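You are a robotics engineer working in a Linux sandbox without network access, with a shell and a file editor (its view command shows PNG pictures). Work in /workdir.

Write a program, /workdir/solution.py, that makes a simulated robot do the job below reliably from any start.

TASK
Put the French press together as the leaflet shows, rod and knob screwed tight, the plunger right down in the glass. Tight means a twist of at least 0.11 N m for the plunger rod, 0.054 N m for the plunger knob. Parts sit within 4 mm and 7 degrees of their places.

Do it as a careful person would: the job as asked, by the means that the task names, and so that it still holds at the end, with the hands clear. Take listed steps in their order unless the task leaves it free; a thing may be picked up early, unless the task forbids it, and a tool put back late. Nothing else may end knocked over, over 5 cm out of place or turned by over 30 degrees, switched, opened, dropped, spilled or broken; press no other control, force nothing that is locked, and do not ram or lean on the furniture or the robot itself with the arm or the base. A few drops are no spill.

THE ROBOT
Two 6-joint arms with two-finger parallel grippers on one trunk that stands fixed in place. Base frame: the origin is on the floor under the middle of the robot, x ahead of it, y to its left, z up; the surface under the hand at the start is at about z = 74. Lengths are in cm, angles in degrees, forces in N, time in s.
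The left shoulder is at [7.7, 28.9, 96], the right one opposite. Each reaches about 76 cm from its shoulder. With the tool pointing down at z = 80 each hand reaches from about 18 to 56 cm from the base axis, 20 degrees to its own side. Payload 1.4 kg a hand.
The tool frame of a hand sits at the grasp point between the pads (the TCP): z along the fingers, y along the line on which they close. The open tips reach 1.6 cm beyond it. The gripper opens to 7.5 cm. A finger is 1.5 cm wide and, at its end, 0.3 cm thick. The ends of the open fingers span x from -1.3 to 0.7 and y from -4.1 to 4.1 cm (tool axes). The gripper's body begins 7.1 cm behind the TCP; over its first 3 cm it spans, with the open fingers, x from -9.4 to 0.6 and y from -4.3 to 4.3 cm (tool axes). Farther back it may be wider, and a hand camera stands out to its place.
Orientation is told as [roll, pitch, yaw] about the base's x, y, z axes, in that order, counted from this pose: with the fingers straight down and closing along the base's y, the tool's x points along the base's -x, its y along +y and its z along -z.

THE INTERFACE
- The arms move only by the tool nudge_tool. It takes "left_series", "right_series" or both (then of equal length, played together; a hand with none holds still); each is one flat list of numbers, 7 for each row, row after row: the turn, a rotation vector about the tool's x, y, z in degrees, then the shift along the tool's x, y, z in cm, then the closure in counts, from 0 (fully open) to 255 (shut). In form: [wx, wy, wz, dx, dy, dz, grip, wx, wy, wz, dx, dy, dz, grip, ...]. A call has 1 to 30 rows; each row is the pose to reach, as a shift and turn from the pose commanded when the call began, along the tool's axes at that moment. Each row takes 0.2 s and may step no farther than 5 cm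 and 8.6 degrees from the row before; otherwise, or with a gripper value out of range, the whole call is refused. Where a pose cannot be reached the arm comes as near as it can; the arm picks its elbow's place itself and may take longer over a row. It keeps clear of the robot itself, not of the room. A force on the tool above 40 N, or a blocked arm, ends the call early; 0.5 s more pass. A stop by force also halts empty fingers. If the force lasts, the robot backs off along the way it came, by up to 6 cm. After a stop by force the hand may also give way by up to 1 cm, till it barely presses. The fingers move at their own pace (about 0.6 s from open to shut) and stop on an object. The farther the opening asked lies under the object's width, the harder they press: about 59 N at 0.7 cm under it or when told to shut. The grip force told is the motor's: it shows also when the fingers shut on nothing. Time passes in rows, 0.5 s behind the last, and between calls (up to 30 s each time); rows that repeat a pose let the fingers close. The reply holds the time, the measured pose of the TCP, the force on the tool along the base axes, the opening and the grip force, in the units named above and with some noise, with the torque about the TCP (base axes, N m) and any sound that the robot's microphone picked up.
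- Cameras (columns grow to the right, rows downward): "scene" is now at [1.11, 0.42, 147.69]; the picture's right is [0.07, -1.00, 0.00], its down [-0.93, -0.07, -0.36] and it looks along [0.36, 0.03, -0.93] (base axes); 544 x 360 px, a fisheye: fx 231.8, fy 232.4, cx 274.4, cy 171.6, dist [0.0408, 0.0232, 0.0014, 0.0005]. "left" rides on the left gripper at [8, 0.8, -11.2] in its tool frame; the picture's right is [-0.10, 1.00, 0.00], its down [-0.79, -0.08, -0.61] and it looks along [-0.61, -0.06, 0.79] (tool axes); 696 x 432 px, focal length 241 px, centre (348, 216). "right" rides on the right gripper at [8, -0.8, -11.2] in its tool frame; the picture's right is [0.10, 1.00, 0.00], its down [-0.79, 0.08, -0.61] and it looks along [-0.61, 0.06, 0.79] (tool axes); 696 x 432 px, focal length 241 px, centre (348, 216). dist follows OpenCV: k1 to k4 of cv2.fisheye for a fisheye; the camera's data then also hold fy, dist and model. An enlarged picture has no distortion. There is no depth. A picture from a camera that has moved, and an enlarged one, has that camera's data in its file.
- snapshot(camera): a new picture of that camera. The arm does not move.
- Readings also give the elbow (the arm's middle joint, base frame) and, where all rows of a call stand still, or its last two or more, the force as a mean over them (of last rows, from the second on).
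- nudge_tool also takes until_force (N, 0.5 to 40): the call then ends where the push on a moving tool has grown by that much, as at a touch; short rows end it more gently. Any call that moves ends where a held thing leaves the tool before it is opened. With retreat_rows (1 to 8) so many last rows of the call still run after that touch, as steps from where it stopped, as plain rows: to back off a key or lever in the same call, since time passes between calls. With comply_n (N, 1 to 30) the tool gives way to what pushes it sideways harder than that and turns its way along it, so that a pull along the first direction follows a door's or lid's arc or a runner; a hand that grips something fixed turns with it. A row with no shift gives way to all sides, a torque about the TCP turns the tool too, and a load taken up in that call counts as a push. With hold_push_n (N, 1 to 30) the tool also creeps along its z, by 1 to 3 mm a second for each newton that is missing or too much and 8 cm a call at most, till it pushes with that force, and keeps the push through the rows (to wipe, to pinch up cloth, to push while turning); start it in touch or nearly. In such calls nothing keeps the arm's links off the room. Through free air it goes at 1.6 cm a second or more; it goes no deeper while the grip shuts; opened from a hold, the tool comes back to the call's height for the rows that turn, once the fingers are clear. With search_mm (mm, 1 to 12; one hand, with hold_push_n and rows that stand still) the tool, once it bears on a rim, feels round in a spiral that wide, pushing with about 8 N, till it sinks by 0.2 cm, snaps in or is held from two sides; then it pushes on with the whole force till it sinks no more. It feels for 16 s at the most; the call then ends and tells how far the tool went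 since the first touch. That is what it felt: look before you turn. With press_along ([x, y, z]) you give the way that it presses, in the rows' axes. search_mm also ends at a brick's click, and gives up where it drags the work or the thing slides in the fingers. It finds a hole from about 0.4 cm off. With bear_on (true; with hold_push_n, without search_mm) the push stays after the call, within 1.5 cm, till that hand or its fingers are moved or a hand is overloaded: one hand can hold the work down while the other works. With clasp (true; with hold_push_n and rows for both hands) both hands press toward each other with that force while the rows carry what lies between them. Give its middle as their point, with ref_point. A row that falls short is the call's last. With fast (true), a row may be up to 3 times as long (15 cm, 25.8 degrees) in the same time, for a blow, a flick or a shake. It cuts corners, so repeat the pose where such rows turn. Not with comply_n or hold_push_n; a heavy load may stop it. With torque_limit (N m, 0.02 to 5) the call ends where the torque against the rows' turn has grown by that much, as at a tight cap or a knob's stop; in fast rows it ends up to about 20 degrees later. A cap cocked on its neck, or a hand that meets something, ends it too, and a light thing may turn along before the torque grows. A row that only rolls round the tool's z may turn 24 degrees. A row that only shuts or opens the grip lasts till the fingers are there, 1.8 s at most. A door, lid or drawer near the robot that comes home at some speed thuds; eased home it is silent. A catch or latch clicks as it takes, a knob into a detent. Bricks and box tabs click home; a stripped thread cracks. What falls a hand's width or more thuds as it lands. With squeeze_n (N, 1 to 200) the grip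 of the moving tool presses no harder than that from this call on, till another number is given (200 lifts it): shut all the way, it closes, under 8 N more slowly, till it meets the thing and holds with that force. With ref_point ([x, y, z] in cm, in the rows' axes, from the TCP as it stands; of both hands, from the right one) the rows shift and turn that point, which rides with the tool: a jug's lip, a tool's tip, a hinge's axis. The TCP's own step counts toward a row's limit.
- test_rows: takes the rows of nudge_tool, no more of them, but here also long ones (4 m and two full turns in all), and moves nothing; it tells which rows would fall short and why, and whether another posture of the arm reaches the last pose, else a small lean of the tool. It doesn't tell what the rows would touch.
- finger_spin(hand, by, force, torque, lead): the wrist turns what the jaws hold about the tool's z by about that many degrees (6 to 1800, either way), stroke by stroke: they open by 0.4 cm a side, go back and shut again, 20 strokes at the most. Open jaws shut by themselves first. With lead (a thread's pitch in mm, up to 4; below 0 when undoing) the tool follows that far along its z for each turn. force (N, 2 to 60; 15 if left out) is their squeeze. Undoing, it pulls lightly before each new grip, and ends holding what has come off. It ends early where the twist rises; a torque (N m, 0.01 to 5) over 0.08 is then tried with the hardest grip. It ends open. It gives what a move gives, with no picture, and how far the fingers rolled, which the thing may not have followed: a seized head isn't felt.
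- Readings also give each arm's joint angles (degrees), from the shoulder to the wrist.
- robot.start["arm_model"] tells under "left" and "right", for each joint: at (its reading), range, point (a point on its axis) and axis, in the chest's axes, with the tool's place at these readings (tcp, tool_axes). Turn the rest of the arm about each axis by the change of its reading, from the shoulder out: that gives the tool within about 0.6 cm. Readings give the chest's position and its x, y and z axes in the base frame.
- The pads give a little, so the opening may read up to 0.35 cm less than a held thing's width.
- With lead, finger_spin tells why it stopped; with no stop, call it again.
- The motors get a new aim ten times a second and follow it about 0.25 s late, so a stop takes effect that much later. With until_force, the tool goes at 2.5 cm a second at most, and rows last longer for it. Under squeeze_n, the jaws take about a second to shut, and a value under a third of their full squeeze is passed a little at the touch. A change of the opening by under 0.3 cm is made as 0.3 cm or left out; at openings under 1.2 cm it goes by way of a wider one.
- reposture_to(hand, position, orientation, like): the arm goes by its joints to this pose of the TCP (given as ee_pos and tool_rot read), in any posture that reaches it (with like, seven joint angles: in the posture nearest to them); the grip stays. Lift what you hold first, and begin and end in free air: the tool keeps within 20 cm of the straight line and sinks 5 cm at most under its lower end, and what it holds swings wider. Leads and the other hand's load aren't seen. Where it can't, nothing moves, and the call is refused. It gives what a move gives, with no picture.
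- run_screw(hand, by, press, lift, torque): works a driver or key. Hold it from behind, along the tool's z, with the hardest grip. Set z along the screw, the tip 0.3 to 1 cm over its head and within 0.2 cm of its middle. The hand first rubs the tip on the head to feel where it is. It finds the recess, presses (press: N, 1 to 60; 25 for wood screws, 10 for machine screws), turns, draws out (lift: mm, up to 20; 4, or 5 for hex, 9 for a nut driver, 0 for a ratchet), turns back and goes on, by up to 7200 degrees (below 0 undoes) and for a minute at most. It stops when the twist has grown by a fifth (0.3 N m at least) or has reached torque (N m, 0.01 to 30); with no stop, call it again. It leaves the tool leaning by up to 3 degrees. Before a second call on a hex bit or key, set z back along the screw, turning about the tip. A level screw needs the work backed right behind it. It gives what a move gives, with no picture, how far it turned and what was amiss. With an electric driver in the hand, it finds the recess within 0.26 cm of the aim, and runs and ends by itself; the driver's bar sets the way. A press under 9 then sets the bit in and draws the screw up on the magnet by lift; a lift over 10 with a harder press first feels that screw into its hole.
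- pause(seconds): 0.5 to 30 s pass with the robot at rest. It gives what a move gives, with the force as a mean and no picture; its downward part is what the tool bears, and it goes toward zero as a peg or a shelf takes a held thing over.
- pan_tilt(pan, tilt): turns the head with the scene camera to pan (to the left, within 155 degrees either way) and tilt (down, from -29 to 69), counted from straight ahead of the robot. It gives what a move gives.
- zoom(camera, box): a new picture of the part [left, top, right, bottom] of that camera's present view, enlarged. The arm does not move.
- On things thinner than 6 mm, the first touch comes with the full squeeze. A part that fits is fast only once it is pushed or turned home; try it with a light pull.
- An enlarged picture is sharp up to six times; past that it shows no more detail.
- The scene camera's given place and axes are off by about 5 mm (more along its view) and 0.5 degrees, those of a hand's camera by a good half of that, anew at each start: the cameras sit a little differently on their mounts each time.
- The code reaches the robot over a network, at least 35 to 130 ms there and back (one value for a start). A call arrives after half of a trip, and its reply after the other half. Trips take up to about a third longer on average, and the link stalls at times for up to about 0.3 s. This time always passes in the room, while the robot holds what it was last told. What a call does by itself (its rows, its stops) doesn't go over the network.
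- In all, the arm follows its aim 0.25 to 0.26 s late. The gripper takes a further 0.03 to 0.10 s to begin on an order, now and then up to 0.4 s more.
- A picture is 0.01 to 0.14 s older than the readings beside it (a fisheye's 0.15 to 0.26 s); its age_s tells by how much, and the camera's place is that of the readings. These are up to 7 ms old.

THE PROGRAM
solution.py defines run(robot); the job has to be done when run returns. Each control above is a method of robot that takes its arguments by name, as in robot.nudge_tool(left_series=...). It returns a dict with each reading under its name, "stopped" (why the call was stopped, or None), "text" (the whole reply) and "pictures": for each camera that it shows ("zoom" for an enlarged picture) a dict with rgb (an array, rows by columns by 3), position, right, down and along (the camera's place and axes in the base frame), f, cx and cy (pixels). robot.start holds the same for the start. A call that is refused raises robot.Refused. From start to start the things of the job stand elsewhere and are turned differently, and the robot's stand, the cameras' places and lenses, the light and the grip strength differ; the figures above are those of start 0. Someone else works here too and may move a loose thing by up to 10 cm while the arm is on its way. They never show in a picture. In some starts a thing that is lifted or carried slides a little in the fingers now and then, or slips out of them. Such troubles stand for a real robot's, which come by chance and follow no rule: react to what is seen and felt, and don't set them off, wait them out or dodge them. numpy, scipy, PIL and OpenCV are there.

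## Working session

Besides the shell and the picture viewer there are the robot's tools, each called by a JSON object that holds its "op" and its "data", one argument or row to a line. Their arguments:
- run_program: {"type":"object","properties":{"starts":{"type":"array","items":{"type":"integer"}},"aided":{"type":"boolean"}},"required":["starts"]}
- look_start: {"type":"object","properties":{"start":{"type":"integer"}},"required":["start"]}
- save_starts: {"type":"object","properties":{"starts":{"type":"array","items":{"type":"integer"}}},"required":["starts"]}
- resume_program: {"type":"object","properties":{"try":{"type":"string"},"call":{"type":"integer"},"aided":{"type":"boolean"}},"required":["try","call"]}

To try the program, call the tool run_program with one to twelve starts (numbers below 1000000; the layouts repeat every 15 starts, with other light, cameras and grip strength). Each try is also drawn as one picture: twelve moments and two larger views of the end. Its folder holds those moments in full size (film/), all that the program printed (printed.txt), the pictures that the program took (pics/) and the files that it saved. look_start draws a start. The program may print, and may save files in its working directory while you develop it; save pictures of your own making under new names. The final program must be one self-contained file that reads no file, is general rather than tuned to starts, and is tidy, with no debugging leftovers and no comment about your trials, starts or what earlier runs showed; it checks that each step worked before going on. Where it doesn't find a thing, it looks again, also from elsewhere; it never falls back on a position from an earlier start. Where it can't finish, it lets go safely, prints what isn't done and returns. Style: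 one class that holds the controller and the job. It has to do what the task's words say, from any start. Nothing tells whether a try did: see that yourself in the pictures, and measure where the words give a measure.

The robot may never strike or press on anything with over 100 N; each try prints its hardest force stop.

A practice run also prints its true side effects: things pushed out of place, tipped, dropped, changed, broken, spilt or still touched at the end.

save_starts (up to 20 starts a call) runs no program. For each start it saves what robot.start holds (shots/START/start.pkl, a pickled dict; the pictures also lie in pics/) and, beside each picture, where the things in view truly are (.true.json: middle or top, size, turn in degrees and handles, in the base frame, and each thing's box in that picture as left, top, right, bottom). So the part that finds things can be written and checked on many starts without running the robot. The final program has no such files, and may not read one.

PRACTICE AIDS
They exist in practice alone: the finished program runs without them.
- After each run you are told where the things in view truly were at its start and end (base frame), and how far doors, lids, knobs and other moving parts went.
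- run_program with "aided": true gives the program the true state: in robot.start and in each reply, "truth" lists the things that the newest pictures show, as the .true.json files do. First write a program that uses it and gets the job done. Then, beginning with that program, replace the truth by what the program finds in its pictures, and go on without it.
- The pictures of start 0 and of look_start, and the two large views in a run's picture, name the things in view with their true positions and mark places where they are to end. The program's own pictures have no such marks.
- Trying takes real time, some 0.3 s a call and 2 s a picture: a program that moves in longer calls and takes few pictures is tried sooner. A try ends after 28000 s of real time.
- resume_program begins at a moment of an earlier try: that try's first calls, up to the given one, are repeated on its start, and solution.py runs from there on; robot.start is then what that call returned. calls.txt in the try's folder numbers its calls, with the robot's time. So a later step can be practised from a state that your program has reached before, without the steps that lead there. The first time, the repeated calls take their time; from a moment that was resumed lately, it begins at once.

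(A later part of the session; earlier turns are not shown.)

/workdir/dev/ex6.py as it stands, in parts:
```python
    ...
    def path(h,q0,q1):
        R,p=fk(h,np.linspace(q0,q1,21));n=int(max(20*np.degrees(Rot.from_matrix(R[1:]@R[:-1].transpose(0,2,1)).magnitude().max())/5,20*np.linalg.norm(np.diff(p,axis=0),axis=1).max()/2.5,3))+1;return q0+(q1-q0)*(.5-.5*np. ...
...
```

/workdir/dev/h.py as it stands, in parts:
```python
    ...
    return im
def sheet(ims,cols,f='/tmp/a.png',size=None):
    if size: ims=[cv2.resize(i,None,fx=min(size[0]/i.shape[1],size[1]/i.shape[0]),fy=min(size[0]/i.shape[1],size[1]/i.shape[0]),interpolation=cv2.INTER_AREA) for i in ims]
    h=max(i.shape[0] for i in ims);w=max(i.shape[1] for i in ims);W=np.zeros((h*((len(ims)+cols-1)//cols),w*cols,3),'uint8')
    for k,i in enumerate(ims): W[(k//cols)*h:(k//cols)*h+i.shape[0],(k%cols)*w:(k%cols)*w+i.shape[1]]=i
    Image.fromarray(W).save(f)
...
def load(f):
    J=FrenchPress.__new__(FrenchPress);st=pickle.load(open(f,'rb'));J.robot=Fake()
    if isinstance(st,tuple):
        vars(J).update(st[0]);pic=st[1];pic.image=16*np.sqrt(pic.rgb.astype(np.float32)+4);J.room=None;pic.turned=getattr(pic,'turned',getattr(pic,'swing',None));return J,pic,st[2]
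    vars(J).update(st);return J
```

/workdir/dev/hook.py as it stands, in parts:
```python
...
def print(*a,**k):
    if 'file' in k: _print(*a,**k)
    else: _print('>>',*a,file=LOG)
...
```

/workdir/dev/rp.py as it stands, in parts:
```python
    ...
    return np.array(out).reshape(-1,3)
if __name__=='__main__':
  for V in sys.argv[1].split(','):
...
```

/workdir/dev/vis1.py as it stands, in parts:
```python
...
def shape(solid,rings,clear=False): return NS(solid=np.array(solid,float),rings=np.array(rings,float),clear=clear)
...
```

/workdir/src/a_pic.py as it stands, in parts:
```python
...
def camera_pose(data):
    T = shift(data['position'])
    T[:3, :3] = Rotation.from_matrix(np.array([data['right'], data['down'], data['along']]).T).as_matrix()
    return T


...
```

{"op": "run_program", "data": {
  "starts": [2015,2018,2021,2020,2016,2010,2011,2012,2013,2014,2017,2022]
}}

```text
start 2015: the program ran to its end; ended at 1974 s after 852 calls; force stops 0; side effects: none; picture: runs/052_start2015/film.png
truly, at the start (base frame, cm): press frame middle [48.5, -10.4, 78.4], turned -98.0 degrees; glass beaker middle [53.9, -26.9, 80.1], turned -163.0 degrees; cross plate middle [38.2, 9.2, 75.8], turned 171.0 degrees; silver mesh middle [57.8, 25.1, 76.2], turned -94.0 degrees; red spacer middle [57.2, 16.1, 76.2], turned -94.0 degrees; gold mesh middle [48.9, 25.7, 76.2], turned -94.0 degrees; spiral plate middle [48.2, 16.7, 76.3], turned -94.0 degrees; splash guard middle [58.7, -14.2, 75.2], turned 10.0 degrees; copper lid middle [39.7, -27.6, 75.3], turned 2.0 degrees; guide bush middle [36.2, -5.7, 74.4], turned -83.0 degrees; plunger rod middle [64.0, 20.1, 83.1], turned 176.0 degrees; plunger knob middle [40.3, 1.2, 75.5],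 turned 24.0 degrees; drying board middle [55.5, 20.7, 75.3], turned -94.0 degrees
truly, at the end (base frame, cm): press frame middle [48.7, -10.1, 78.4], turned -99.0 degrees; glass beaker middle [49.1, -7.7, 80.5], turned -161.0 degrees; splash guard middle [49.1, -7.6, 86.6], turned -35.0 degrees; copper lid middle [49.1, -7.6, 88.2], turned -13.0 degrees; guide bush middle [49.1, -7.7, 90.0], turned 142.0 degrees; plunger rod middle [49.1, -7.6, 85.7], turned 114.0 degrees; plunger knob middle [49.1, -7.6, 94.7], turned 44.0 degrees; price sign middle [38.0, -57.0, 77.0], turned -86.0 degrees; drying board middle [55.5, 20.7, 75.3], turned -94.0 degrees; slate middle [54.0, -56.0, 74.7], turned -90.0 degrees
The French press is put together.

start 2018: the program ran to its end; ended at 2074 s after 920 calls; force stops 0; side effects: none; picture: runs/052_start2018/film.png
truly, at the start (base frame, cm): press frame middle [60.0, -12.3, 78.4], turned 94.0 degrees; glass beaker middle [26.7, -16.6, 80.1], turned 128.0 degrees; cross plate middle [39.9, -2.4, 75.8], turned 21.0 degrees; silver mesh middle [39.6, 27.6, 76.2], turned -112.0 degrees; red spacer middle [36.2, 19.3, 76.2], turned -112.0 degrees; gold mesh middle [31.3, 31.0, 76.2], turned -112.0 degrees; spiral plate middle [27.9, 22.7, 76.3], turned -112.0 degrees; splash guard middle [44.1, -12.9, 75.2], turned 67.0 degrees; copper lid middle [47.1, -29.1, 75.3], turned -53.0 degrees; guide bush middle [31.3, -3.7, 74.4], turned -98.0 degrees; plunger rod middle [43.9, 21.0, 83.1], turned 158.0 degrees; plunger knob middle [34.4, 6.2, 75.5], turned -98.0 degrees; drying board middle [36.1, 24.2, 75.3], turned -112.0 degrees; press leaflet middle [66.4, 21.6, 87.3], turned -97.0 degrees
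truly, at the end (base frame, cm): press frame middle [60.2, -12.6, 78.4], turned 97.0 degrees; glass beaker middle [60.5, -15.0, 80.5], turned 128.0 degrees; cross plate middle [60.5, -15.0, 76.6], turned -41.0 degrees; silver mesh middle [60.6, -15.0, 75.8], turned 35.0 degrees; gold mesh middle [60.5, -15.0, 76.6], turned 87.0 degrees; spiral plate middle [60.5, -15.0, 77.1], turned 102.0 degrees; splash guard middle [60.6, -15.0, 86.6], turned 49.0 degrees; copper lid middle [60.5, -15.0, 88.2], turned -36.0 degrees; guide bush middle [60.5, -15.0, 90.0], turned -118.0 degrees; plunger rod middle [60.5, -15.0, 85.7], turned 130.0 degrees; plunger knob middle [60.5, -15.0, 94.7], turned -82.0 degrees; price sign middle [28.0, -52.0, 77.0], turned -86.0 degrees; drying board middle [36.1, 24.2, 75.3], turned -112.0 degrees; slate middle [44.0, -51.0, 74.7], turned -90.0 degrees
Trouble: the plunger knob is not where it was.
The French press is put together.

start 2021: the program ran to its end; ended at 2041 s after 929 calls; force stops 0; side effects: none; picture: runs/052_start2021/film.png
truly, at the start (base frame, cm): press frame middle [49.7, -11.2, 78.4], turned 177.0 degrees; glass beaker middle [45.6, -43.5, 80.1], turned -40.0 degrees; cross plate middle [60.6, 1.9, 75.8], turned -124.0 degrees; silver mesh middle [52.9, 24.6, 76.2], turned -86.0 degrees; red spacer middle [53.5, 15.6, 76.2], turned -86.0 degrees; gold mesh middle [43.9, 24.0, 76.2], turned -86.0 degrees; spiral plate middle [44.5, 15.0, 76.3], turned -86.0 degrees; splash guard middle [59.3, -30.7, 75.2], turned -2.0 degrees; copper lid middle [71.7, -32.5, 75.3], turned 19.0 degrees; guide bush middle [54.3, -18.4, 74.4], turned 125.0 degrees; plunger rod middle [59.7, 20.6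, 83.1], turned -176.0 degrees; plunger knob middle [43.2, -1.0, 75.5], turned 168.0 degrees; drying board middle [51.2, 20.0, 75.3], turned -86.0 degrees
truly, at the end (base frame, cm): press frame middle [49.7, -11.2, 78.4], turned 177.0 degrees; glass beaker middle [49.9, -42.4, 77.3], turned 80.0 degrees; cross plate middle [40.9, -25.9, 75.8], turned 106.0 degrees; silver mesh middle [41.0, -25.9, 75.0], turned 93.0 degrees; red spacer middle [40.9, -25.9, 75.4], turned -87.0 degrees; gold mesh middle [41.0, -25.9, 75.8], turned -117.0 degrees; spiral plate middle [40.9, -25.9, 76.3], turned -107.0 degrees; splash guard middle [40.9, -25.9, 79.0], turned -8.0 degrees; copper lid middle [40.9, -25.9, 80.6], turned 15.0 degrees; guide bush middle [40.9, -25.9, 82.4], turned -175.0 degrees; plunger rod middle [40.9, -25.9, 84.9], turned 88.0 degrees; plunger knob middle [40.9, -25.9, 93.9], turned -155.0 degrees; price sign middle [43.0, -57.0, 77.0], turned -86.0 degrees; drying board middle [51.2, 20.0, 75.3], turned -86.0 degrees
Trouble: the glass beaker is not where it was.
Trouble: the glass beaker is not where it was.
Trouble: the glass beaker is not where it was.
Trouble: the glass beaker is not where it was.
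Trouble: the glass beaker is not where it was.
Stopped at "plunger into the glass": it went wrong 5 times.
Not done: plunger into the glass; glass into the frame, and all parts home.

start 2020: the program ran to its end; ended at 1986 s after 848 calls; force stops 0; side effects: none; picture: runs/052_start2020/film.png
truly, at the start (base frame, cm): press frame middle [55.7, -9.3, 78.4], turned -7.0 degrees; glass beaker middle [49.9, -40.1, 80.1], turned -23.0 degrees; cross plate middle [51.4, -27.3, 75.8], turned -152.0 degrees; silver mesh middle [45.0, 16.2, 76.2], turned -99.0 degrees; red spacer middle [43.6, 7.3, 76.2], turned -99.0 degrees; gold mesh middle [36.1, 17.7, 76.2], turned -99.0 degrees; spiral plate middle [34.7, 8.8, 76.3], turned -99.0 degrees; splash guard middle [40.5, -16.3, 75.2], turned -141.0 degrees; copper lid middle [26.3, -36.9, 75.3], turned 20.0 degrees; plunger rod middle [50.7, 10.8, 83.1], turned 171.0 degrees; plunger knob middle [37.7, -5.0, 75.5], turned -50.0 degrees; price sign middle [28.0, -57.0, 77.0], turned -86.0 degrees; drying board middle [42.3, 12.1, 75.3], turned -99.0 degrees; slate middle [44.0, -56.0, 74.7], turned -90.0 degrees
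truly, at the end (base frame, cm): press frame middle [55.3, -9.5, 78.4], turned -10.0 degrees; glass beaker middle [52.9, -9.1, 80.5], turned -21.0 degrees; splash guard middle [52.9, -9.0, 86.6], turned -141.0 degrees; copper lid middle [52.9, -9.1, 88.2], turned 110.0 degrees; guide bush middle [52.9, -9.1, 90.0], turned -7.0 degrees; plunger rod middle [52.9, -9.1, 85.7], turned 146.0 degrees; plunger knob middle [52.9, -9.1, 94.7], turned -86.0 degrees; price sign middle [28.0, -57.0, 77.0], turned -86.0 degrees; drying board middle [42.4, 12.1, 75.3], turned -99.0 degrees; slate middle [44.0, -56.0, 74.7], turned -90.0 degrees
The French press is put together.

start 2016: the program ran to its end; ended at 2463 s after 1084 calls; force stops 0; side effects: none; picture: runs/052_start2016/film.png
truly, at the start (base frame, cm): press frame middle [45.9, -11.4, 78.4], turned -171.0 degrees; glass beaker middle [71.8, -19.7, 80.1], turned 99.0 degrees; cross plate middle [45.3, 1.8, 75.8], turned 6.0 degrees; silver mesh middle [49.9, 26.8, 76.2], turned -74.0 degrees; red spacer middle [52.4, 18.2, 76.2], turned -74.0 degrees; gold mesh middle [41.3, 24.3, 76.2], turned -74.0 degrees; spiral plate middle [43.8, 15.6, 76.3], turned -74.0 degrees; splash guard middle [59.8, 1.8, 75.2], turned 7.0 degrees; copper lid middle [62.9, -29.0, 75.3], turned -170.0 degrees; guide bush middle [63.1, -13.0, 74.4], turned -165.0 degrees; plunger rod middle [57.4, 24.3, 83.1], turned -164.0 degrees; plunger knob middle [53.8, -21.6, 75.5], turned 171.0 degrees; drying board middle [49.2, 21.9, 75.3], turned -74.0 degrees
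truly, at the end (base frame, cm): press frame middle [45.7, -10.9, 78.4], turned -174.0 degrees; glass beaker middle [48.1, -10.7, 80.5], turned 139.0 degrees; splash guard middle [48.0, -10.7, 86.6], turned -24.0 degrees; copper lid middle [48.0, -10.7, 88.2], turned -139.0 degrees; guide bush middle [48.0, -10.7, 90.0], turned -158.0 degrees; plunger rod middle [48.0, -10.7, 85.7], turned 165.0 degrees; plunger knob middle [48.0, -10.7, 94.7], turned -99.0 degrees; price sign middle [38.0, -57.0, 77.0], turned -86.0 degrees; drying board middle [49.2, 21.9, 75.3], turned -74.0 degrees; slate middle [54.0, -56.0, 74.7], turned -90.0 degrees
Trouble: the right arm is too short.
The French press is put together.

start 2010: the program ran to its end; ended at 2402 s after 1043 calls; force stops 0; side effects: none; picture: runs/052_start2010/film.png
truly, at the start (base frame, cm): press frame middle [45.4, -16.9, 78.4], turned -138.0 degrees; glass beaker middle [62.4, -31.6, 80.1], turned 131.0 degrees; cross plate middle [56.6, -0.8, 75.8], turned 88.0 degrees; silver mesh middle [49.7, 19.8, 76.2], turned -79.0 degrees; red spacer middle [51.4, 11.0, 76.2], turned -79.0 degrees; gold mesh middle [40.9, 18.1, 76.2], turned -79.0 degrees; spiral plate middle [42.6, 9.3, 76.3], turned -79.0 degrees; splash guard middle [27.0, 4.1, 75.2], turned 120.0 degrees; copper lid middle [25.8, -19.7, 75.3], turned -129.0 degrees; guide bush middle [54.9, -9.7, 74.4], turned -10.0 degrees; plunger rod middle [57.0, 16.7, 83.1], turned -169.0 degrees; plunger knob middle [33.6, -7.2, 75.5], turned 25.0 degrees; drying board middle [48.6, 15.0, 75.3], turned -79.0 degrees
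truly, at the end (base frame, cm): press frame middle [45.6, -16.7, 78.4], turned -152.0 degrees; glass beaker middle [47.8, -15.5, 80.5], turned 115.0 degrees; splash guard middle [47.9, -15.5, 86.6], turned -42.0 degrees; copper lid middle [47.9, -15.5, 88.2], turned 63.0 degrees; guide bush middle [47.8, -15.5, 90.0], turned 134.0 degrees; plunger rod middle [47.8, -15.5, 85.7], turned 49.0 degrees; plunger knob middle [47.8, -15.5, 94.7], turned -58.0 degrees; price sign middle [28.0, -57.0, 77.0], turned -86.0 degrees; slate middle [44.0, -56.0, 74.7], turned -90.0 degrees; drying board middle [48.6, 15.1, 75.3], turned -79.0 degrees
Trouble: the guide bush is not where it was.
Trouble: the plunger knob is not where it was.
The French press is put together.

start 2011: the program ran to its end; ended at 1803 s after 785 calls; force stops 0; side effects: none; picture: runs/052_start2011/film.png
truly, at the start (base frame, cm): press frame middle [62.6, 16.8, 78.4], turned 28.0 degrees; glass beaker middle [48.9, 2.6, 80.1], turned 124.0 degrees; cross plate middle [59.3, -10.8, 75.8], turned -100.0 degrees; silver mesh middle [43.8, 30.6, 76.2], turned -91.0 degrees; red spacer middle [43.6, 21.6, 76.2], turned -91.0 degrees; gold mesh middle [34.8, 30.8, 76.2], turned -91.0 degrees; spiral plate middle [34.6, 21.8, 76.3], turned -91.0 degrees; splash guard middle [37.9, -29.3, 75.2], turned -130.0 degrees; copper lid middle [40.7, -9.9, 75.3], turned 9.0 degrees; guide bush middle [52.2, -22.3, 74.4], turned 160.0 degrees; plunger rod middle [50.2, 26.0, 83.1], turned 179.0 degrees; plunger knob middle [42.9, -20.2, 75.5], turned 80.0 degrees; drying board middle [41.7, 26.2, 75.3], turned -91.0 degrees; price sign middle [38.0, -47.0, 77.0], turned -86.0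 degrees; slate middle [54.0, -46.0, 74.7], turned -90.0 degrees
truly, at the end (base frame, cm): press frame middle [62.6, 16.8, 78.4], turned 28.0 degrees; glass beaker middle [36.3, -4.8, 80.1], turned 101.0 degrees; cross plate middle [49.9, -14.6, 75.8], turned -152.0 degrees; silver mesh middle [49.9, -14.6, 75.0], turned 58.0 degrees; red spacer middle [49.9, -14.6, 75.4], turned -122.0 degrees; gold mesh middle [50.0, -14.7, 75.8], turned 87.0 degrees; spiral plate middle [50.0, -14.6, 76.3], turned 87.0 degrees; splash guard middle [49.9, -14.6, 79.0], turned -119.0 degrees; copper lid middle [49.9, -14.6, 80.6], turned -29.0 degrees; plunger rod middle [49.9, -14.6, 84.9], turned 126.0 degrees; plunger knob middle [42.9, -20.2, 75.5], turned 80.0 degrees; price sign middle [38.0, -47.0, 77.0], turned -86.0 degrees; drying board middle [41.8, 26.1, 75.3], turned -91.0 degrees; slate middle [54.0, -46.0, 74.7], turned -90.0 degrees
Trouble: the guide bush is not where it was.
Trouble: the guide bush is not where it was.
Trouble: the guide bush is not where it was.
Trouble: the guide bush is nowhere to be seen.
Trouble: the guide bush is nowhere to be seen.
Stopped at "guide bush onto the rod": it went wrong 5 times.
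Not done: guide bush onto the rod; knob onto the rod; screw the knob tight; set out the glass; plunger into the glass; glass into the frame, and all parts home.

start 2012: the program ran to its end; ended at 2220 s after 985 calls; force stops 0; side effects: none; picture: runs/052_start2012/film.png
truly, at the start (base frame, cm): press frame middle [49.5, -20.0, 78.4], turned 126.0 degrees; glass beaker middle [58.0, -33.9, 80.1], turned -109.0 degrees; cross plate middle [39.5, 16.4, 75.8], turned 128.0 degrees; silver mesh middle [62.0, 24.7, 76.2], turned -103.0 degrees; red spacer middle [59.9, 16.0, 76.2], turned -103.0 degrees; gold mesh middle [53.3, 26.8, 76.2], turned -103.0 degrees; spiral plate middle [51.2, 18.1, 76.3], turned -103.0 degrees; splash guard middle [51.2, -2.9, 75.2], turned -71.0 degrees; copper lid middle [69.6, -23.2, 75.3], turned -42.0 degrees; guide bush middle [34.2, -19.6, 74.4], turned -99.0 degrees; plunger rod middle [67.3, 18.8, 83.1], turned 167.0 degrees; plunger knob middle [38.1, -11.1, 75.5], turned 24.0 degrees; drying board middle [59.0, 20.8, 75.3], turned -103.0 degrees
truly, at the end (base frame, cm): press frame middle [49.5, -19.9, 78.4], turned 130.0 degrees; glass beaker middle [51.1, -21.8, 80.5], turned -165.0 degrees; splash guard middle [51.1, -21.8, 86.6], turned -170.0 degrees; copper lid middle [51.1, -21.8, 88.2], turned -124.0 degrees; guide bush middle [51.1, -21.8, 90.0], turned 173.0 degrees; plunger rod middle [51.1, -21.8, 85.7], turned 58.0 degrees; plunger knob middle [51.1, -21.8, 94.7], turned 27.0 degrees; price sign middle [38.0, -57.0, 77.0], turned -86.0 degrees; slate middle [54.0, -56.0, 74.7], turned -90.0 degrees; drying board middle [58.9, 20.7, 75.3], turned -103.0 degrees
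The French press is put together.

start 2013: the program ran to its end; ended at 2118 s after 917 calls; force stops 0; side effects: none; picture: runs/052_start2013/film.png
truly, at the start (base frame, cm): press frame middle [57.8, -4.6, 78.4], turned -144.0 degrees; glass beaker middle [49.7, -23.9, 80.1], turned -59.0 degrees; cross plate middle [62.3, -26.3, 75.8], turned 56.0 degrees; silver mesh middle [55.4, 26.3, 76.2], turned -86.0 degrees; red spacer middle [56.0, 17.4, 76.2], turned -86.0 degrees; gold mesh middle [46.4, 25.7, 76.2], turned -86.0 degrees; spiral plate middle [47.0, 16.8, 76.3], turned -86.0 degrees; splash guard middle [31.3, -23.2, 75.2], turned -71.0 degrees; copper lid middle [36.4, 1.1, 75.3], turned 96.0 degrees; guide bush middle [46.1, -11.2, 74.4], turned 26.0 degrees; plunger rod middle [62.2, 22.3, 83.1], turned -176.0 degrees; plunger knob middle [29.3, -14.4, 75.5], turned -153.0 degrees; drying board middle [53.7, 21.7, 75.3], turned -86.0 degrees
truly, at the end (base frame, cm): press frame middle [57.7, -4.3, 78.4], turned -135.0 degrees; glass beaker middle [59.5, -2.5, 80.5], turned -35.0 degrees; splash guard middle [59.6, -2.5, 86.6], turned -8.0 degrees; copper lid middle [59.5, -2.5, 88.2], turned 102.0 degrees; guide bush middle [59.5, -2.5, 90.0], turned -90.0 degrees; plunger rod middle [59.5, -2.5, 85.7], turned 149.0 degrees; plunger knob middle [59.5, -2.5, 94.7], turned -122.0 degrees; price sign middle [33.0, -57.0, 77.0], turned -86.0 degrees; drying board middle [53.7, 21.7, 75.3], turned -86.0 degrees; slate middle [49.0, -56.0, 74.7], turned -90.0 degrees
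Trouble: the splash guard is not where it was.
Trouble: the right arm was stopped (stopped in row 13 (right hand): the held thing left the tool; the commanded pose is now the measured one).
The French press is put together.

start 2014: the program ran to its end; ended at 2183 s after 987 calls; force stops 0; side effects: none; picture: runs/052_start2014/film.png
truly, at the start (base frame, cm): press frame middle [69.0, -14.8, 78.4], turned 74.0 degrees; glass beaker middle [49.3, -25.8, 80.1], turned -71.0 degrees; cross plate middle [63.2, -3.1, 75.8], turned -3.0 degrees; silver mesh middle [52.4, 24.9, 76.2], turned -120.0 degrees; red spacer middle [48.0, 17.1, 76.2], turned -120.0 degrees; gold mesh middle [44.6, 29.4, 76.2], turned -120.0 degrees; spiral plate middle [40.2, 21.6, 76.3], turned -120.0 degrees; splash guard middle [52.1, -6.8, 75.2], turned 19.0 degrees; copper lid middle [50.4, -40.3, 75.3], turned -46.0 degrees; guide bush middle [31.5, -10.6, 74.4], turned 101.0 degrees; plunger rod middle [55.8, 17.8, 83.1], turned 150.0 degrees; plunger knob middle [42.8, -16.3, 75.5], turned -121.0 degrees; drying board middle [48.5, 22.0, 75.3], turned -120.0 degrees
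truly, at the end (base frame, cm): press frame middle [68.9, -15.3, 78.4], turned 74.0 degrees; glass beaker middle [68.3, -17.7, 80.5], turned -55.0 degrees; cross plate middle [68.2, -17.7, 76.6], turned -91.0 degrees; silver mesh middle [68.3, -17.7, 75.8], turned 105.0 degrees; red spacer middle [68.3, -17.7, 76.2], turned 135.0 degrees; gold mesh middle [68.2, -17.6, 76.6], turned 128.0 degrees; spiral plate middle [68.3, -17.6, 77.1], turned 140.0 degrees; splash guard middle [68.2, -17.7, 86.6], turned -19.0 degrees; copper lid middle [68.2, -17.7, 88.2], turned -46.0 degrees; guide bush middle [68.2, -17.7, 90.0], turned 57.0 degrees; plunger rod middle [68.2, -17.7, 85.7], turned 116.0 degrees; plunger knob middle [68.2, -17.7, 94.7], turned -92.0 degrees; price sign middle [38.0, -57.0, 77.0], turned -86.0 degrees; drying board middle [48.5, 22.0, 75.3], turned -120.0 degrees; slate middle [54.0, -56.0, 74.7], turned -90.0 degrees
Trouble: the right arm was stopped (stopped in row 11 (right hand): the held thing left the tool; the commanded pose is now the measured one).
Trouble: the right arm was stopped (stopped in row 6 (right hand): the held thing left the tool; the commanded pose is now the measured one).
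Trouble: the right arm was stopped (stopped in row 6 (right hand): the held thing left the tool; the commanded pose is now the measured one).
Trouble: the right arm is too short.
Trouble: the plunger knob is not where it was.
Trouble: the parts of the press are not all home.
The French press is put together.

start 2017: the program crashed; ended at 2462 s after 1162 calls; force stops 0; side effects: none; picture: runs/052_start2017/film.png
truly, at the start (base frame, cm): press frame middle [49.3, -12.2, 78.4], turned -157.0 degrees; glass beaker middle [64.4, -10.9, 80.1], turned -84.0 degrees; cross plate middle [56.2, -0.7, 75.8], turned -1.0 degrees; silver mesh middle [45.4, 30.3, 76.2], turned -85.0 degrees; red spacer middle [46.2, 21.3, 76.2], turned -85.0 degrees; gold mesh middle [36.4, 29.5, 76.2], turned -85.0 degrees; spiral plate middle [37.2, 20.5, 76.3], turned -85.0 degrees; splash guard middle [70.6, -28.4, 75.2], turned -97.0 degrees; copper lid middle [35.0, -34.5, 75.3], turned -180.0 degrees; guide bush middle [48.0, -28.2, 74.4], turned 4.0 degrees; plunger rod middle [52.3, 26.3, 83.1], turned -175.0 degrees; plunger knob middle [52.1, -34.4, 75.5], turned 165.0 degrees; drying board middle [43.8, 25.6, 75.3], turned -85.0 degrees; price sign middle [38.0, -52.0, 77.0], turned -86.0 degrees
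truly, at the end (base frame, cm): press frame middle [49.3, -12.2, 78.4], turned -157.0 degrees; glass beaker middle [38.2, -27.5, 77.3], turned -80.0 degrees; splash guard middle [54.0, -24.8, 77.2], turned -79.0 degrees; copper lid middle [58.1, -24.0, 77.1], turned 86.0 degrees; plunger rod middle [53.1, -24.9, 77.1], turned 100.0 degrees; plunger knob middle [61.9, -23.4, 77.0], turned -79.0 degrees; price sign middle [38.0, -52.0, 77.0], turned -86.0 degrees; drying board middle [43.8, 25.6, 75.3], turned -85.0 degrees; slate middle [54.0, -51.0, 74.7], turned -90.0 degrees
Trouble: the plunger knob does not catch on the plunger rod.
Trouble: the plunger knob is not where it was.
Traceback (most recent call last):
  File "solution.py", line 1949, in run
    FrenchPress(robot).run()
    ~~~~~~~~~~~~~~~~~~~~~~^^
  File "solution.py", line 1939, in run
    self.attempt(step)
    ~~~~~~~~~~~~^^^^^^
  File "solution.py", line 1847, in attempt
    return step()
  File "solution.py", line 1769, in plunge
    if not self.fitted(self.cross, self.glass, FLOOR):
           ~~~~~~~~~~~^^^^^^^^^^^^^^^^^^^^^^^^^^^^^^^
  File "solution.py", line 1590, in fitted
    if other_disc or np.fmax.reduce([scores[member.name] for member in self.group(part)]) <= SEEN + .1:
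                                     ~~~~~~^^^^^^^^^^^^^
KeyError: 'cross plate'

start 2022: the program ran to its end; ended at 2024 s after 882 calls; force stops 0; side effects: none; picture: runs/052_start2022/film.png
truly, at the start (base frame, cm): press frame middle [38.2, -17.8, 78.4], turned 124.0 degrees; glass beaker middle [53.0, -27.1, 80.1], turned 115.0 degrees; cross plate middle [48.7, 25.4, 75.8], turned 169.0 degrees; silver mesh middle [48.6, 12.7, 76.2], turned -72.0 degrees; red spacer middle [51.3, 4.1, 76.2], turned -72.0 degrees; gold mesh middle [40.0, 9.9, 76.2], turned -72.0 degrees; spiral plate middle [42.8, 1.3, 76.3], turned -72.0 degrees; splash guard middle [48.3, -38.8, 75.2], turned 0.0 degrees; copper lid middle [21.4, 2.3, 75.3], turned 54.0 degrees; guide bush middle [51.7, -12.0, 74.4], turned 148.0 degrees; plunger rod middle [56.1, 10.4, 83.1], turned -162.0 degrees; plunger knob middle [31.2, -35.7, 75.5], turned 15.0 degrees; drying board middle [48.0, 7.8, 75.3], turned -72.0 degrees
truly, at the end (base frame, cm): press frame middle [38.1, -18.2, 78.4], turned 128.0 degrees; glass beaker middle [39.7, -20.2, 80.5], turned 113.0 degrees; splash guard middle [39.7, -20.1, 86.6], turned -8.0 degrees; copper lid middle [39.7, -20.1, 88.2], turned -115.0 degrees; guide bush middle [39.7, -20.1, 90.0], turned 161.0 degrees; plunger rod middle [39.7, -20.2, 85.7], turned 168.0 degrees; plunger knob middle [39.7, -20.2, 94.7], turned 104.0 degrees; price sign middle [28.0, -57.0, 77.0], turned -86.0 degrees; slate middle [44.0, -56.0, 74.7], turned -90.0 degrees; drying board middle [48.0, 7.8, 75.3], turned -72.0 degrees
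Trouble: the left arm was stopped (out of reach).
The French press is put together.
```

```bash
cd /workdir; ls runs/052_start2021 ; ls runs/052_start2021/pics | wc -l; ls runs/052_start2021/film; head -c 600 runs/052_start2021/calls.txt; ls runs/052_start2021/pics | tail -5
```

```text
calls.txt
film
film.png
pics
printed.txt
solution.py
572
00_0s.png
01_56s.png
02_106s.png
03_178s.png
04_306s.png
05_482s.png
06_676s.png
07_885s.png
08_1095s.png
09_1351s.png
10_1663s.png
11_2041s.png
1 1.2 s pan_tilt
2 1.3 s snapshot
3 2.0 s reposture_to
4 5.4 s nudge_tool
5 6.1 s reposture_to
6 12.7 s nudge_tool
7 12.7 s zoom
8 12.8 s zoom
9 12.8 s zoom
10 12.9 s zoom
11 13.0 s zoom
12 13.0 s zoom
13 23.4 s nudge_tool
14 23.4 s snapshot
15 27.3 s nudge_tool
16 27.4 s snapshot
17 32.8 s nudge_tool
18 32.9 s snapshot
19 38.9 s nudge_tool
20 45.4 s nudge_tool
21 46.4 s nudge_tool
22 46.4 s snapshot
23 50.5 s nudge_tool
24 50.6 s snapshot
25 56.1 s nudge_tool
26 56.1 s snapshot
27 63.2 s nudge_tool
28 65.8 s nudge_tool
29 68.4 s nudge_tool
30 68.4 s snapshot
31 71.4 s nudge_tool
32 73.8 s nud981_zoom.png
986_right.json
986_right.png
991_right.json
991_right.png
```

View /workdir/runs/052_start2021/film.png

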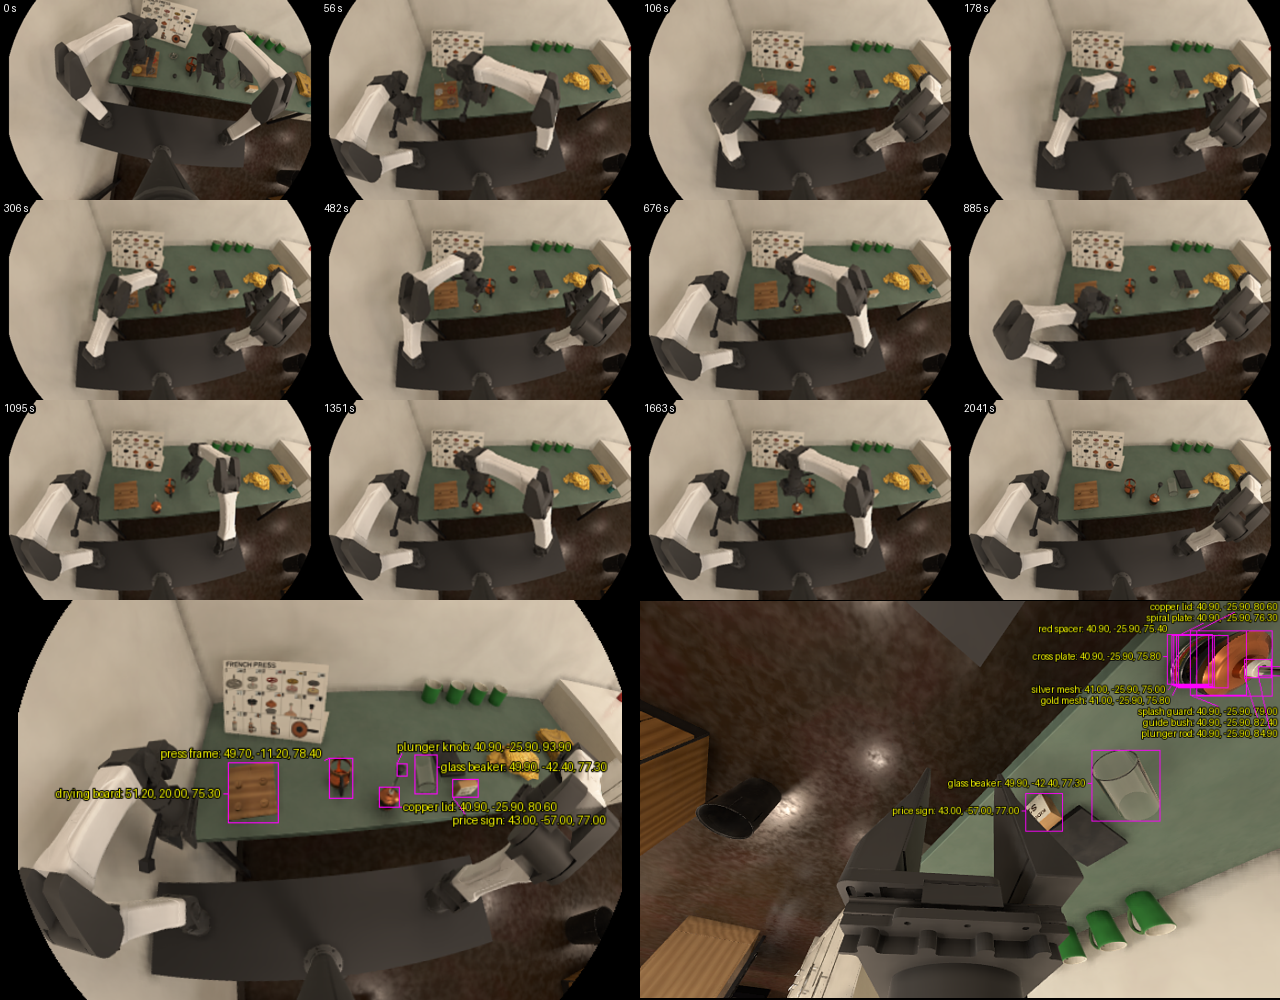

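```bash
cd /workdir; for d in runs/052_* runs/050_start1005 runs/050_start1019 runs/04[0-9]_*; do printf "%s n=%s first=%s last=%s film=%s\n" $(basename $d) $(wc -l < $d/calls.txt) $(find $d -type f -printf '%TH:%TM\n' | sort | head -1) $(find $d -type f -printf '%TH:%TM\n' | sort | tail -1) $(date -r $d/film.png +%H:%M); done 2>/dev/null | awk '{printf "%s; ", $0} NR%2==0{print ""}' | sed 's/_start/_/g'
```

```text
052_2010 n=1043 first=00:00 last=05:59 film=00:00; 052_2011 n=785 first=00:00 last=05:23 film=00:00; 
052_2012 n=985 first=00:00 last=05:48 film=00:00; 052_2013 n=917 first=00:00 last=05:46 film=00:00; 
052_2014 n=987 first=00:00 last=05:44 film=00:00; 052_2015 n=852 first=00:00 last=05:39 film=00:00; 
052_2016 n=1084 first=00:00 last=06:03 film=00:00; 052_2017 n=1162 first=00:00 last=05:55 film=00:00; 
052_2018 n=920 first=00:00 last=05:43 film=00:00; 052_2020 n=848 first=00:00 last=05:43 film=00:00; 
052_2021 n=929 first=00:00 last=05:44 film=00:00; 052_2022 n=882 first=00:00 last=05:47 film=00:00; 
050_1005 n=934 first=00:00 last=03:08 film=00:00; 050_1019 n=1016 first=00:00 last=03:12 film=00:00; 
040_0 n=833 first=00:00 last=05:52 film=00:00; 041_1 n=26 first=00:00 last=06:00 film=00:00; 
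041_2 n=600 first=00:00 last=06:50 film=00:00; 041_3 n=720 first=00:00 last=07:01 film=00:00; 
041_4 n=27 first=00:00 last=06:00 film=00:00; 042_1 n=1090 first=00:00 last=10:55 film=00:00; 
042_2 n=903 first=00:00 last=10:12 film=00:00; 042_3 n=736 first=00:00 last=10:05 film=00:00; 
042_4 n=1515 first=00:00 last=10:43 film=00:00; 043_4 n=486 first=00:00 last=12:03 film=00:00; 
044_1 n=792 first=00:00 last=14:25 film=00:00; 045_4 n=792 first=00:00 last=15:35 film=00:00; 
045_5 n=855 first=00:00 last=15:35 film=00:00; 045_6 n=1686 first=00:00 last=15:45 film=00:00; 
045_7 n=499 first=00:00 last=15:08 film=00:00; 045_8 n=869 first=00:00 last=15:38 film=00:00; 
045_9 n=787 first=00:00 last=15:31 film=00:00; 046_5 n=411 first=00:00 last=18:08 film=00:00; 
047_10 n=513 first=00:00 last=18:48 film=00:00; 047_11 n=825 first=00:00 last=19:17 film=00:00; 
047_12 n=864 first=00:00 last=19:32 film=00:00; 047_13 n=775 first=00:00 last=19:18 film=00:00; 
047_14 n=1101 first=00:00 last=20:09 film=00:00; 048_10 n=945 first=00:00 last=22:00 film=00:00; 
049_10 n=1130 first=00:00 last=23:34 film=00:00; 
```

```bash
cd /workdir; cat > /tmp/v.py <<'E'
import sys,glob,os,cv2,numpy as np
from PIL import Image
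def files(r): return sorted(glob.glob(f'/workdir/runs/{r}/pics/*.png'),key=lambda f:int(os.path.basename(f).split('_')[0]))
def show(fs,cols=6,size=(232,144),out='/tmp/a.png'):
    W=np.zeros((size[1]*((len(fs)+cols-1)//cols),size[0]*cols,3),'uint8')
    for k,f in enumerate(fs):
        i=np.array(Image.open(f).convert('RGB'));s=min(size[0]/i.shape[1],size[1]/i.shape[0]);i=cv2.resize((255*(i/255.)**.7).astype('uint8'),None,fx=s,fy=s,interpolation=cv2.INTER_AREA)[:size[1],:size[0]].copy()
        cv2.putText(i,os.path.basename(f)[:-4],(2,11),0,.4,(255,255,0),1);W[(k//cols)*size[1]:(k//cols)*size[1]+i.shape[0],(k%cols)*size[0]:(k%cols)*size[0]+i.shape[1]]=i
    Image.fromarray(W).save(out)
if __name__=='__main__':
    fs=files(sys.argv[1]);a,b=int(sys.argv[2]),int(sys.argv[3]);print(len(fs));show(fs[a:b or None:int(sys.argv[4]) if len(sys.argv)>4 else 1],out=sys.argv[5] if len(sys.argv)>5 else '/tmp/a.png')
E
python3 /tmp/v.py 052_start2021 -72 -30 1
```

```text
286
```

View /tmp/a.png

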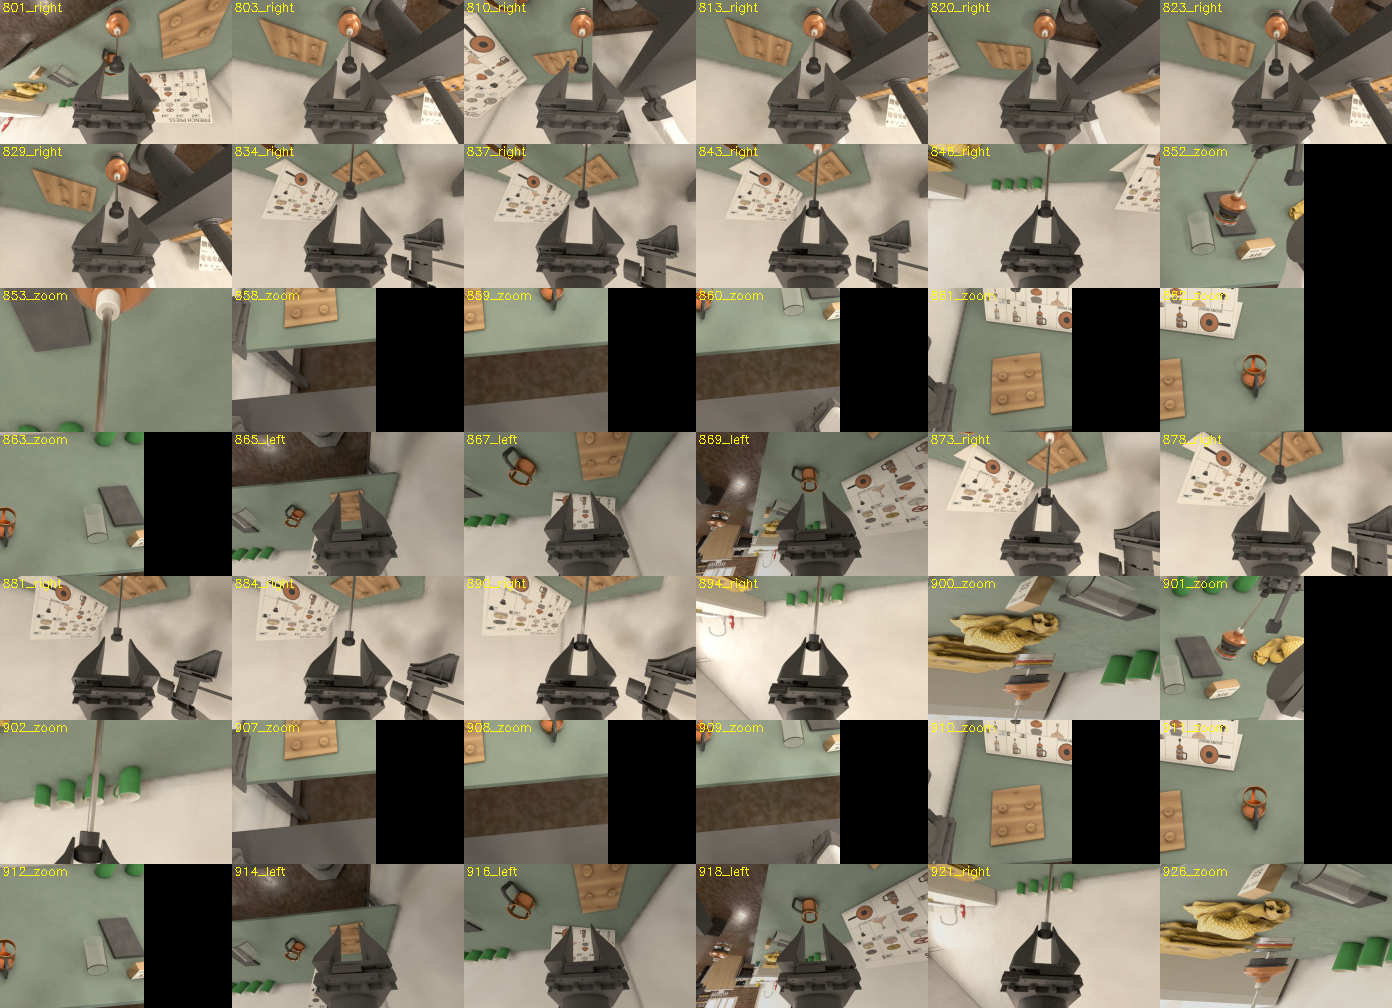

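```bash
cd /workdir; cat > /tmp/w.py <<'E'
exec(open('/tmp/v.py').read().split("if __name__")[0])
import json
def crop(f,pt,half=9):
    d=json.load(open(f[:-4]+'.json'));v=np.array(pt)-d['position'];z=v@d['along']
    if z<5 or 'dist' in d: return None
    u,w=d['cx']+d['f']*(v@d['right'])/z,d['cy']+d['f']*(v@d['down'])/z;i=np.array(Image.open(f).convert('RGB'))
    if not(15<u<i.shape[1]-15 and 15<w<i.shape[0]-15): return None
    h=int(max(half*d['f']/z,20));i=np.pad(i,((h,h),(h,h),(0,0)))[int(w):int(w)+2*h,int(u):int(u)+2*h]
    i=cv2.resize((255*(i/255.)**.7).astype('uint8'),(110,110),interpolation=cv2.INTER_AREA);cv2.putText(i,os.path.basename(f)[:-4],(2,11),0,.38,(255,255,0),1);return i
C=[c for c in (crop(f,(47,-43,79),14) for f in files('052_start2021') if int(os.path.basename(f).split('_')[0])<830) if c is not None];print(len(C))
C=[C[i] for i in np.unique(np.linspace(0,len(C)-1,44).astype(int))];C+=[np.zeros_like(C[0])]*(-len(C)%11)
Image.fromarray(np.vstack([np.hstack(C[i:i+11]) for i in range(0,len(C),11)])).save('/tmp/a.png')
E
timeout 60 python3 /tmp/w.py; python3 /tmp/v.py 052_start2017 -64 0 2 /tmp/c.png
```

```text
59
381
```

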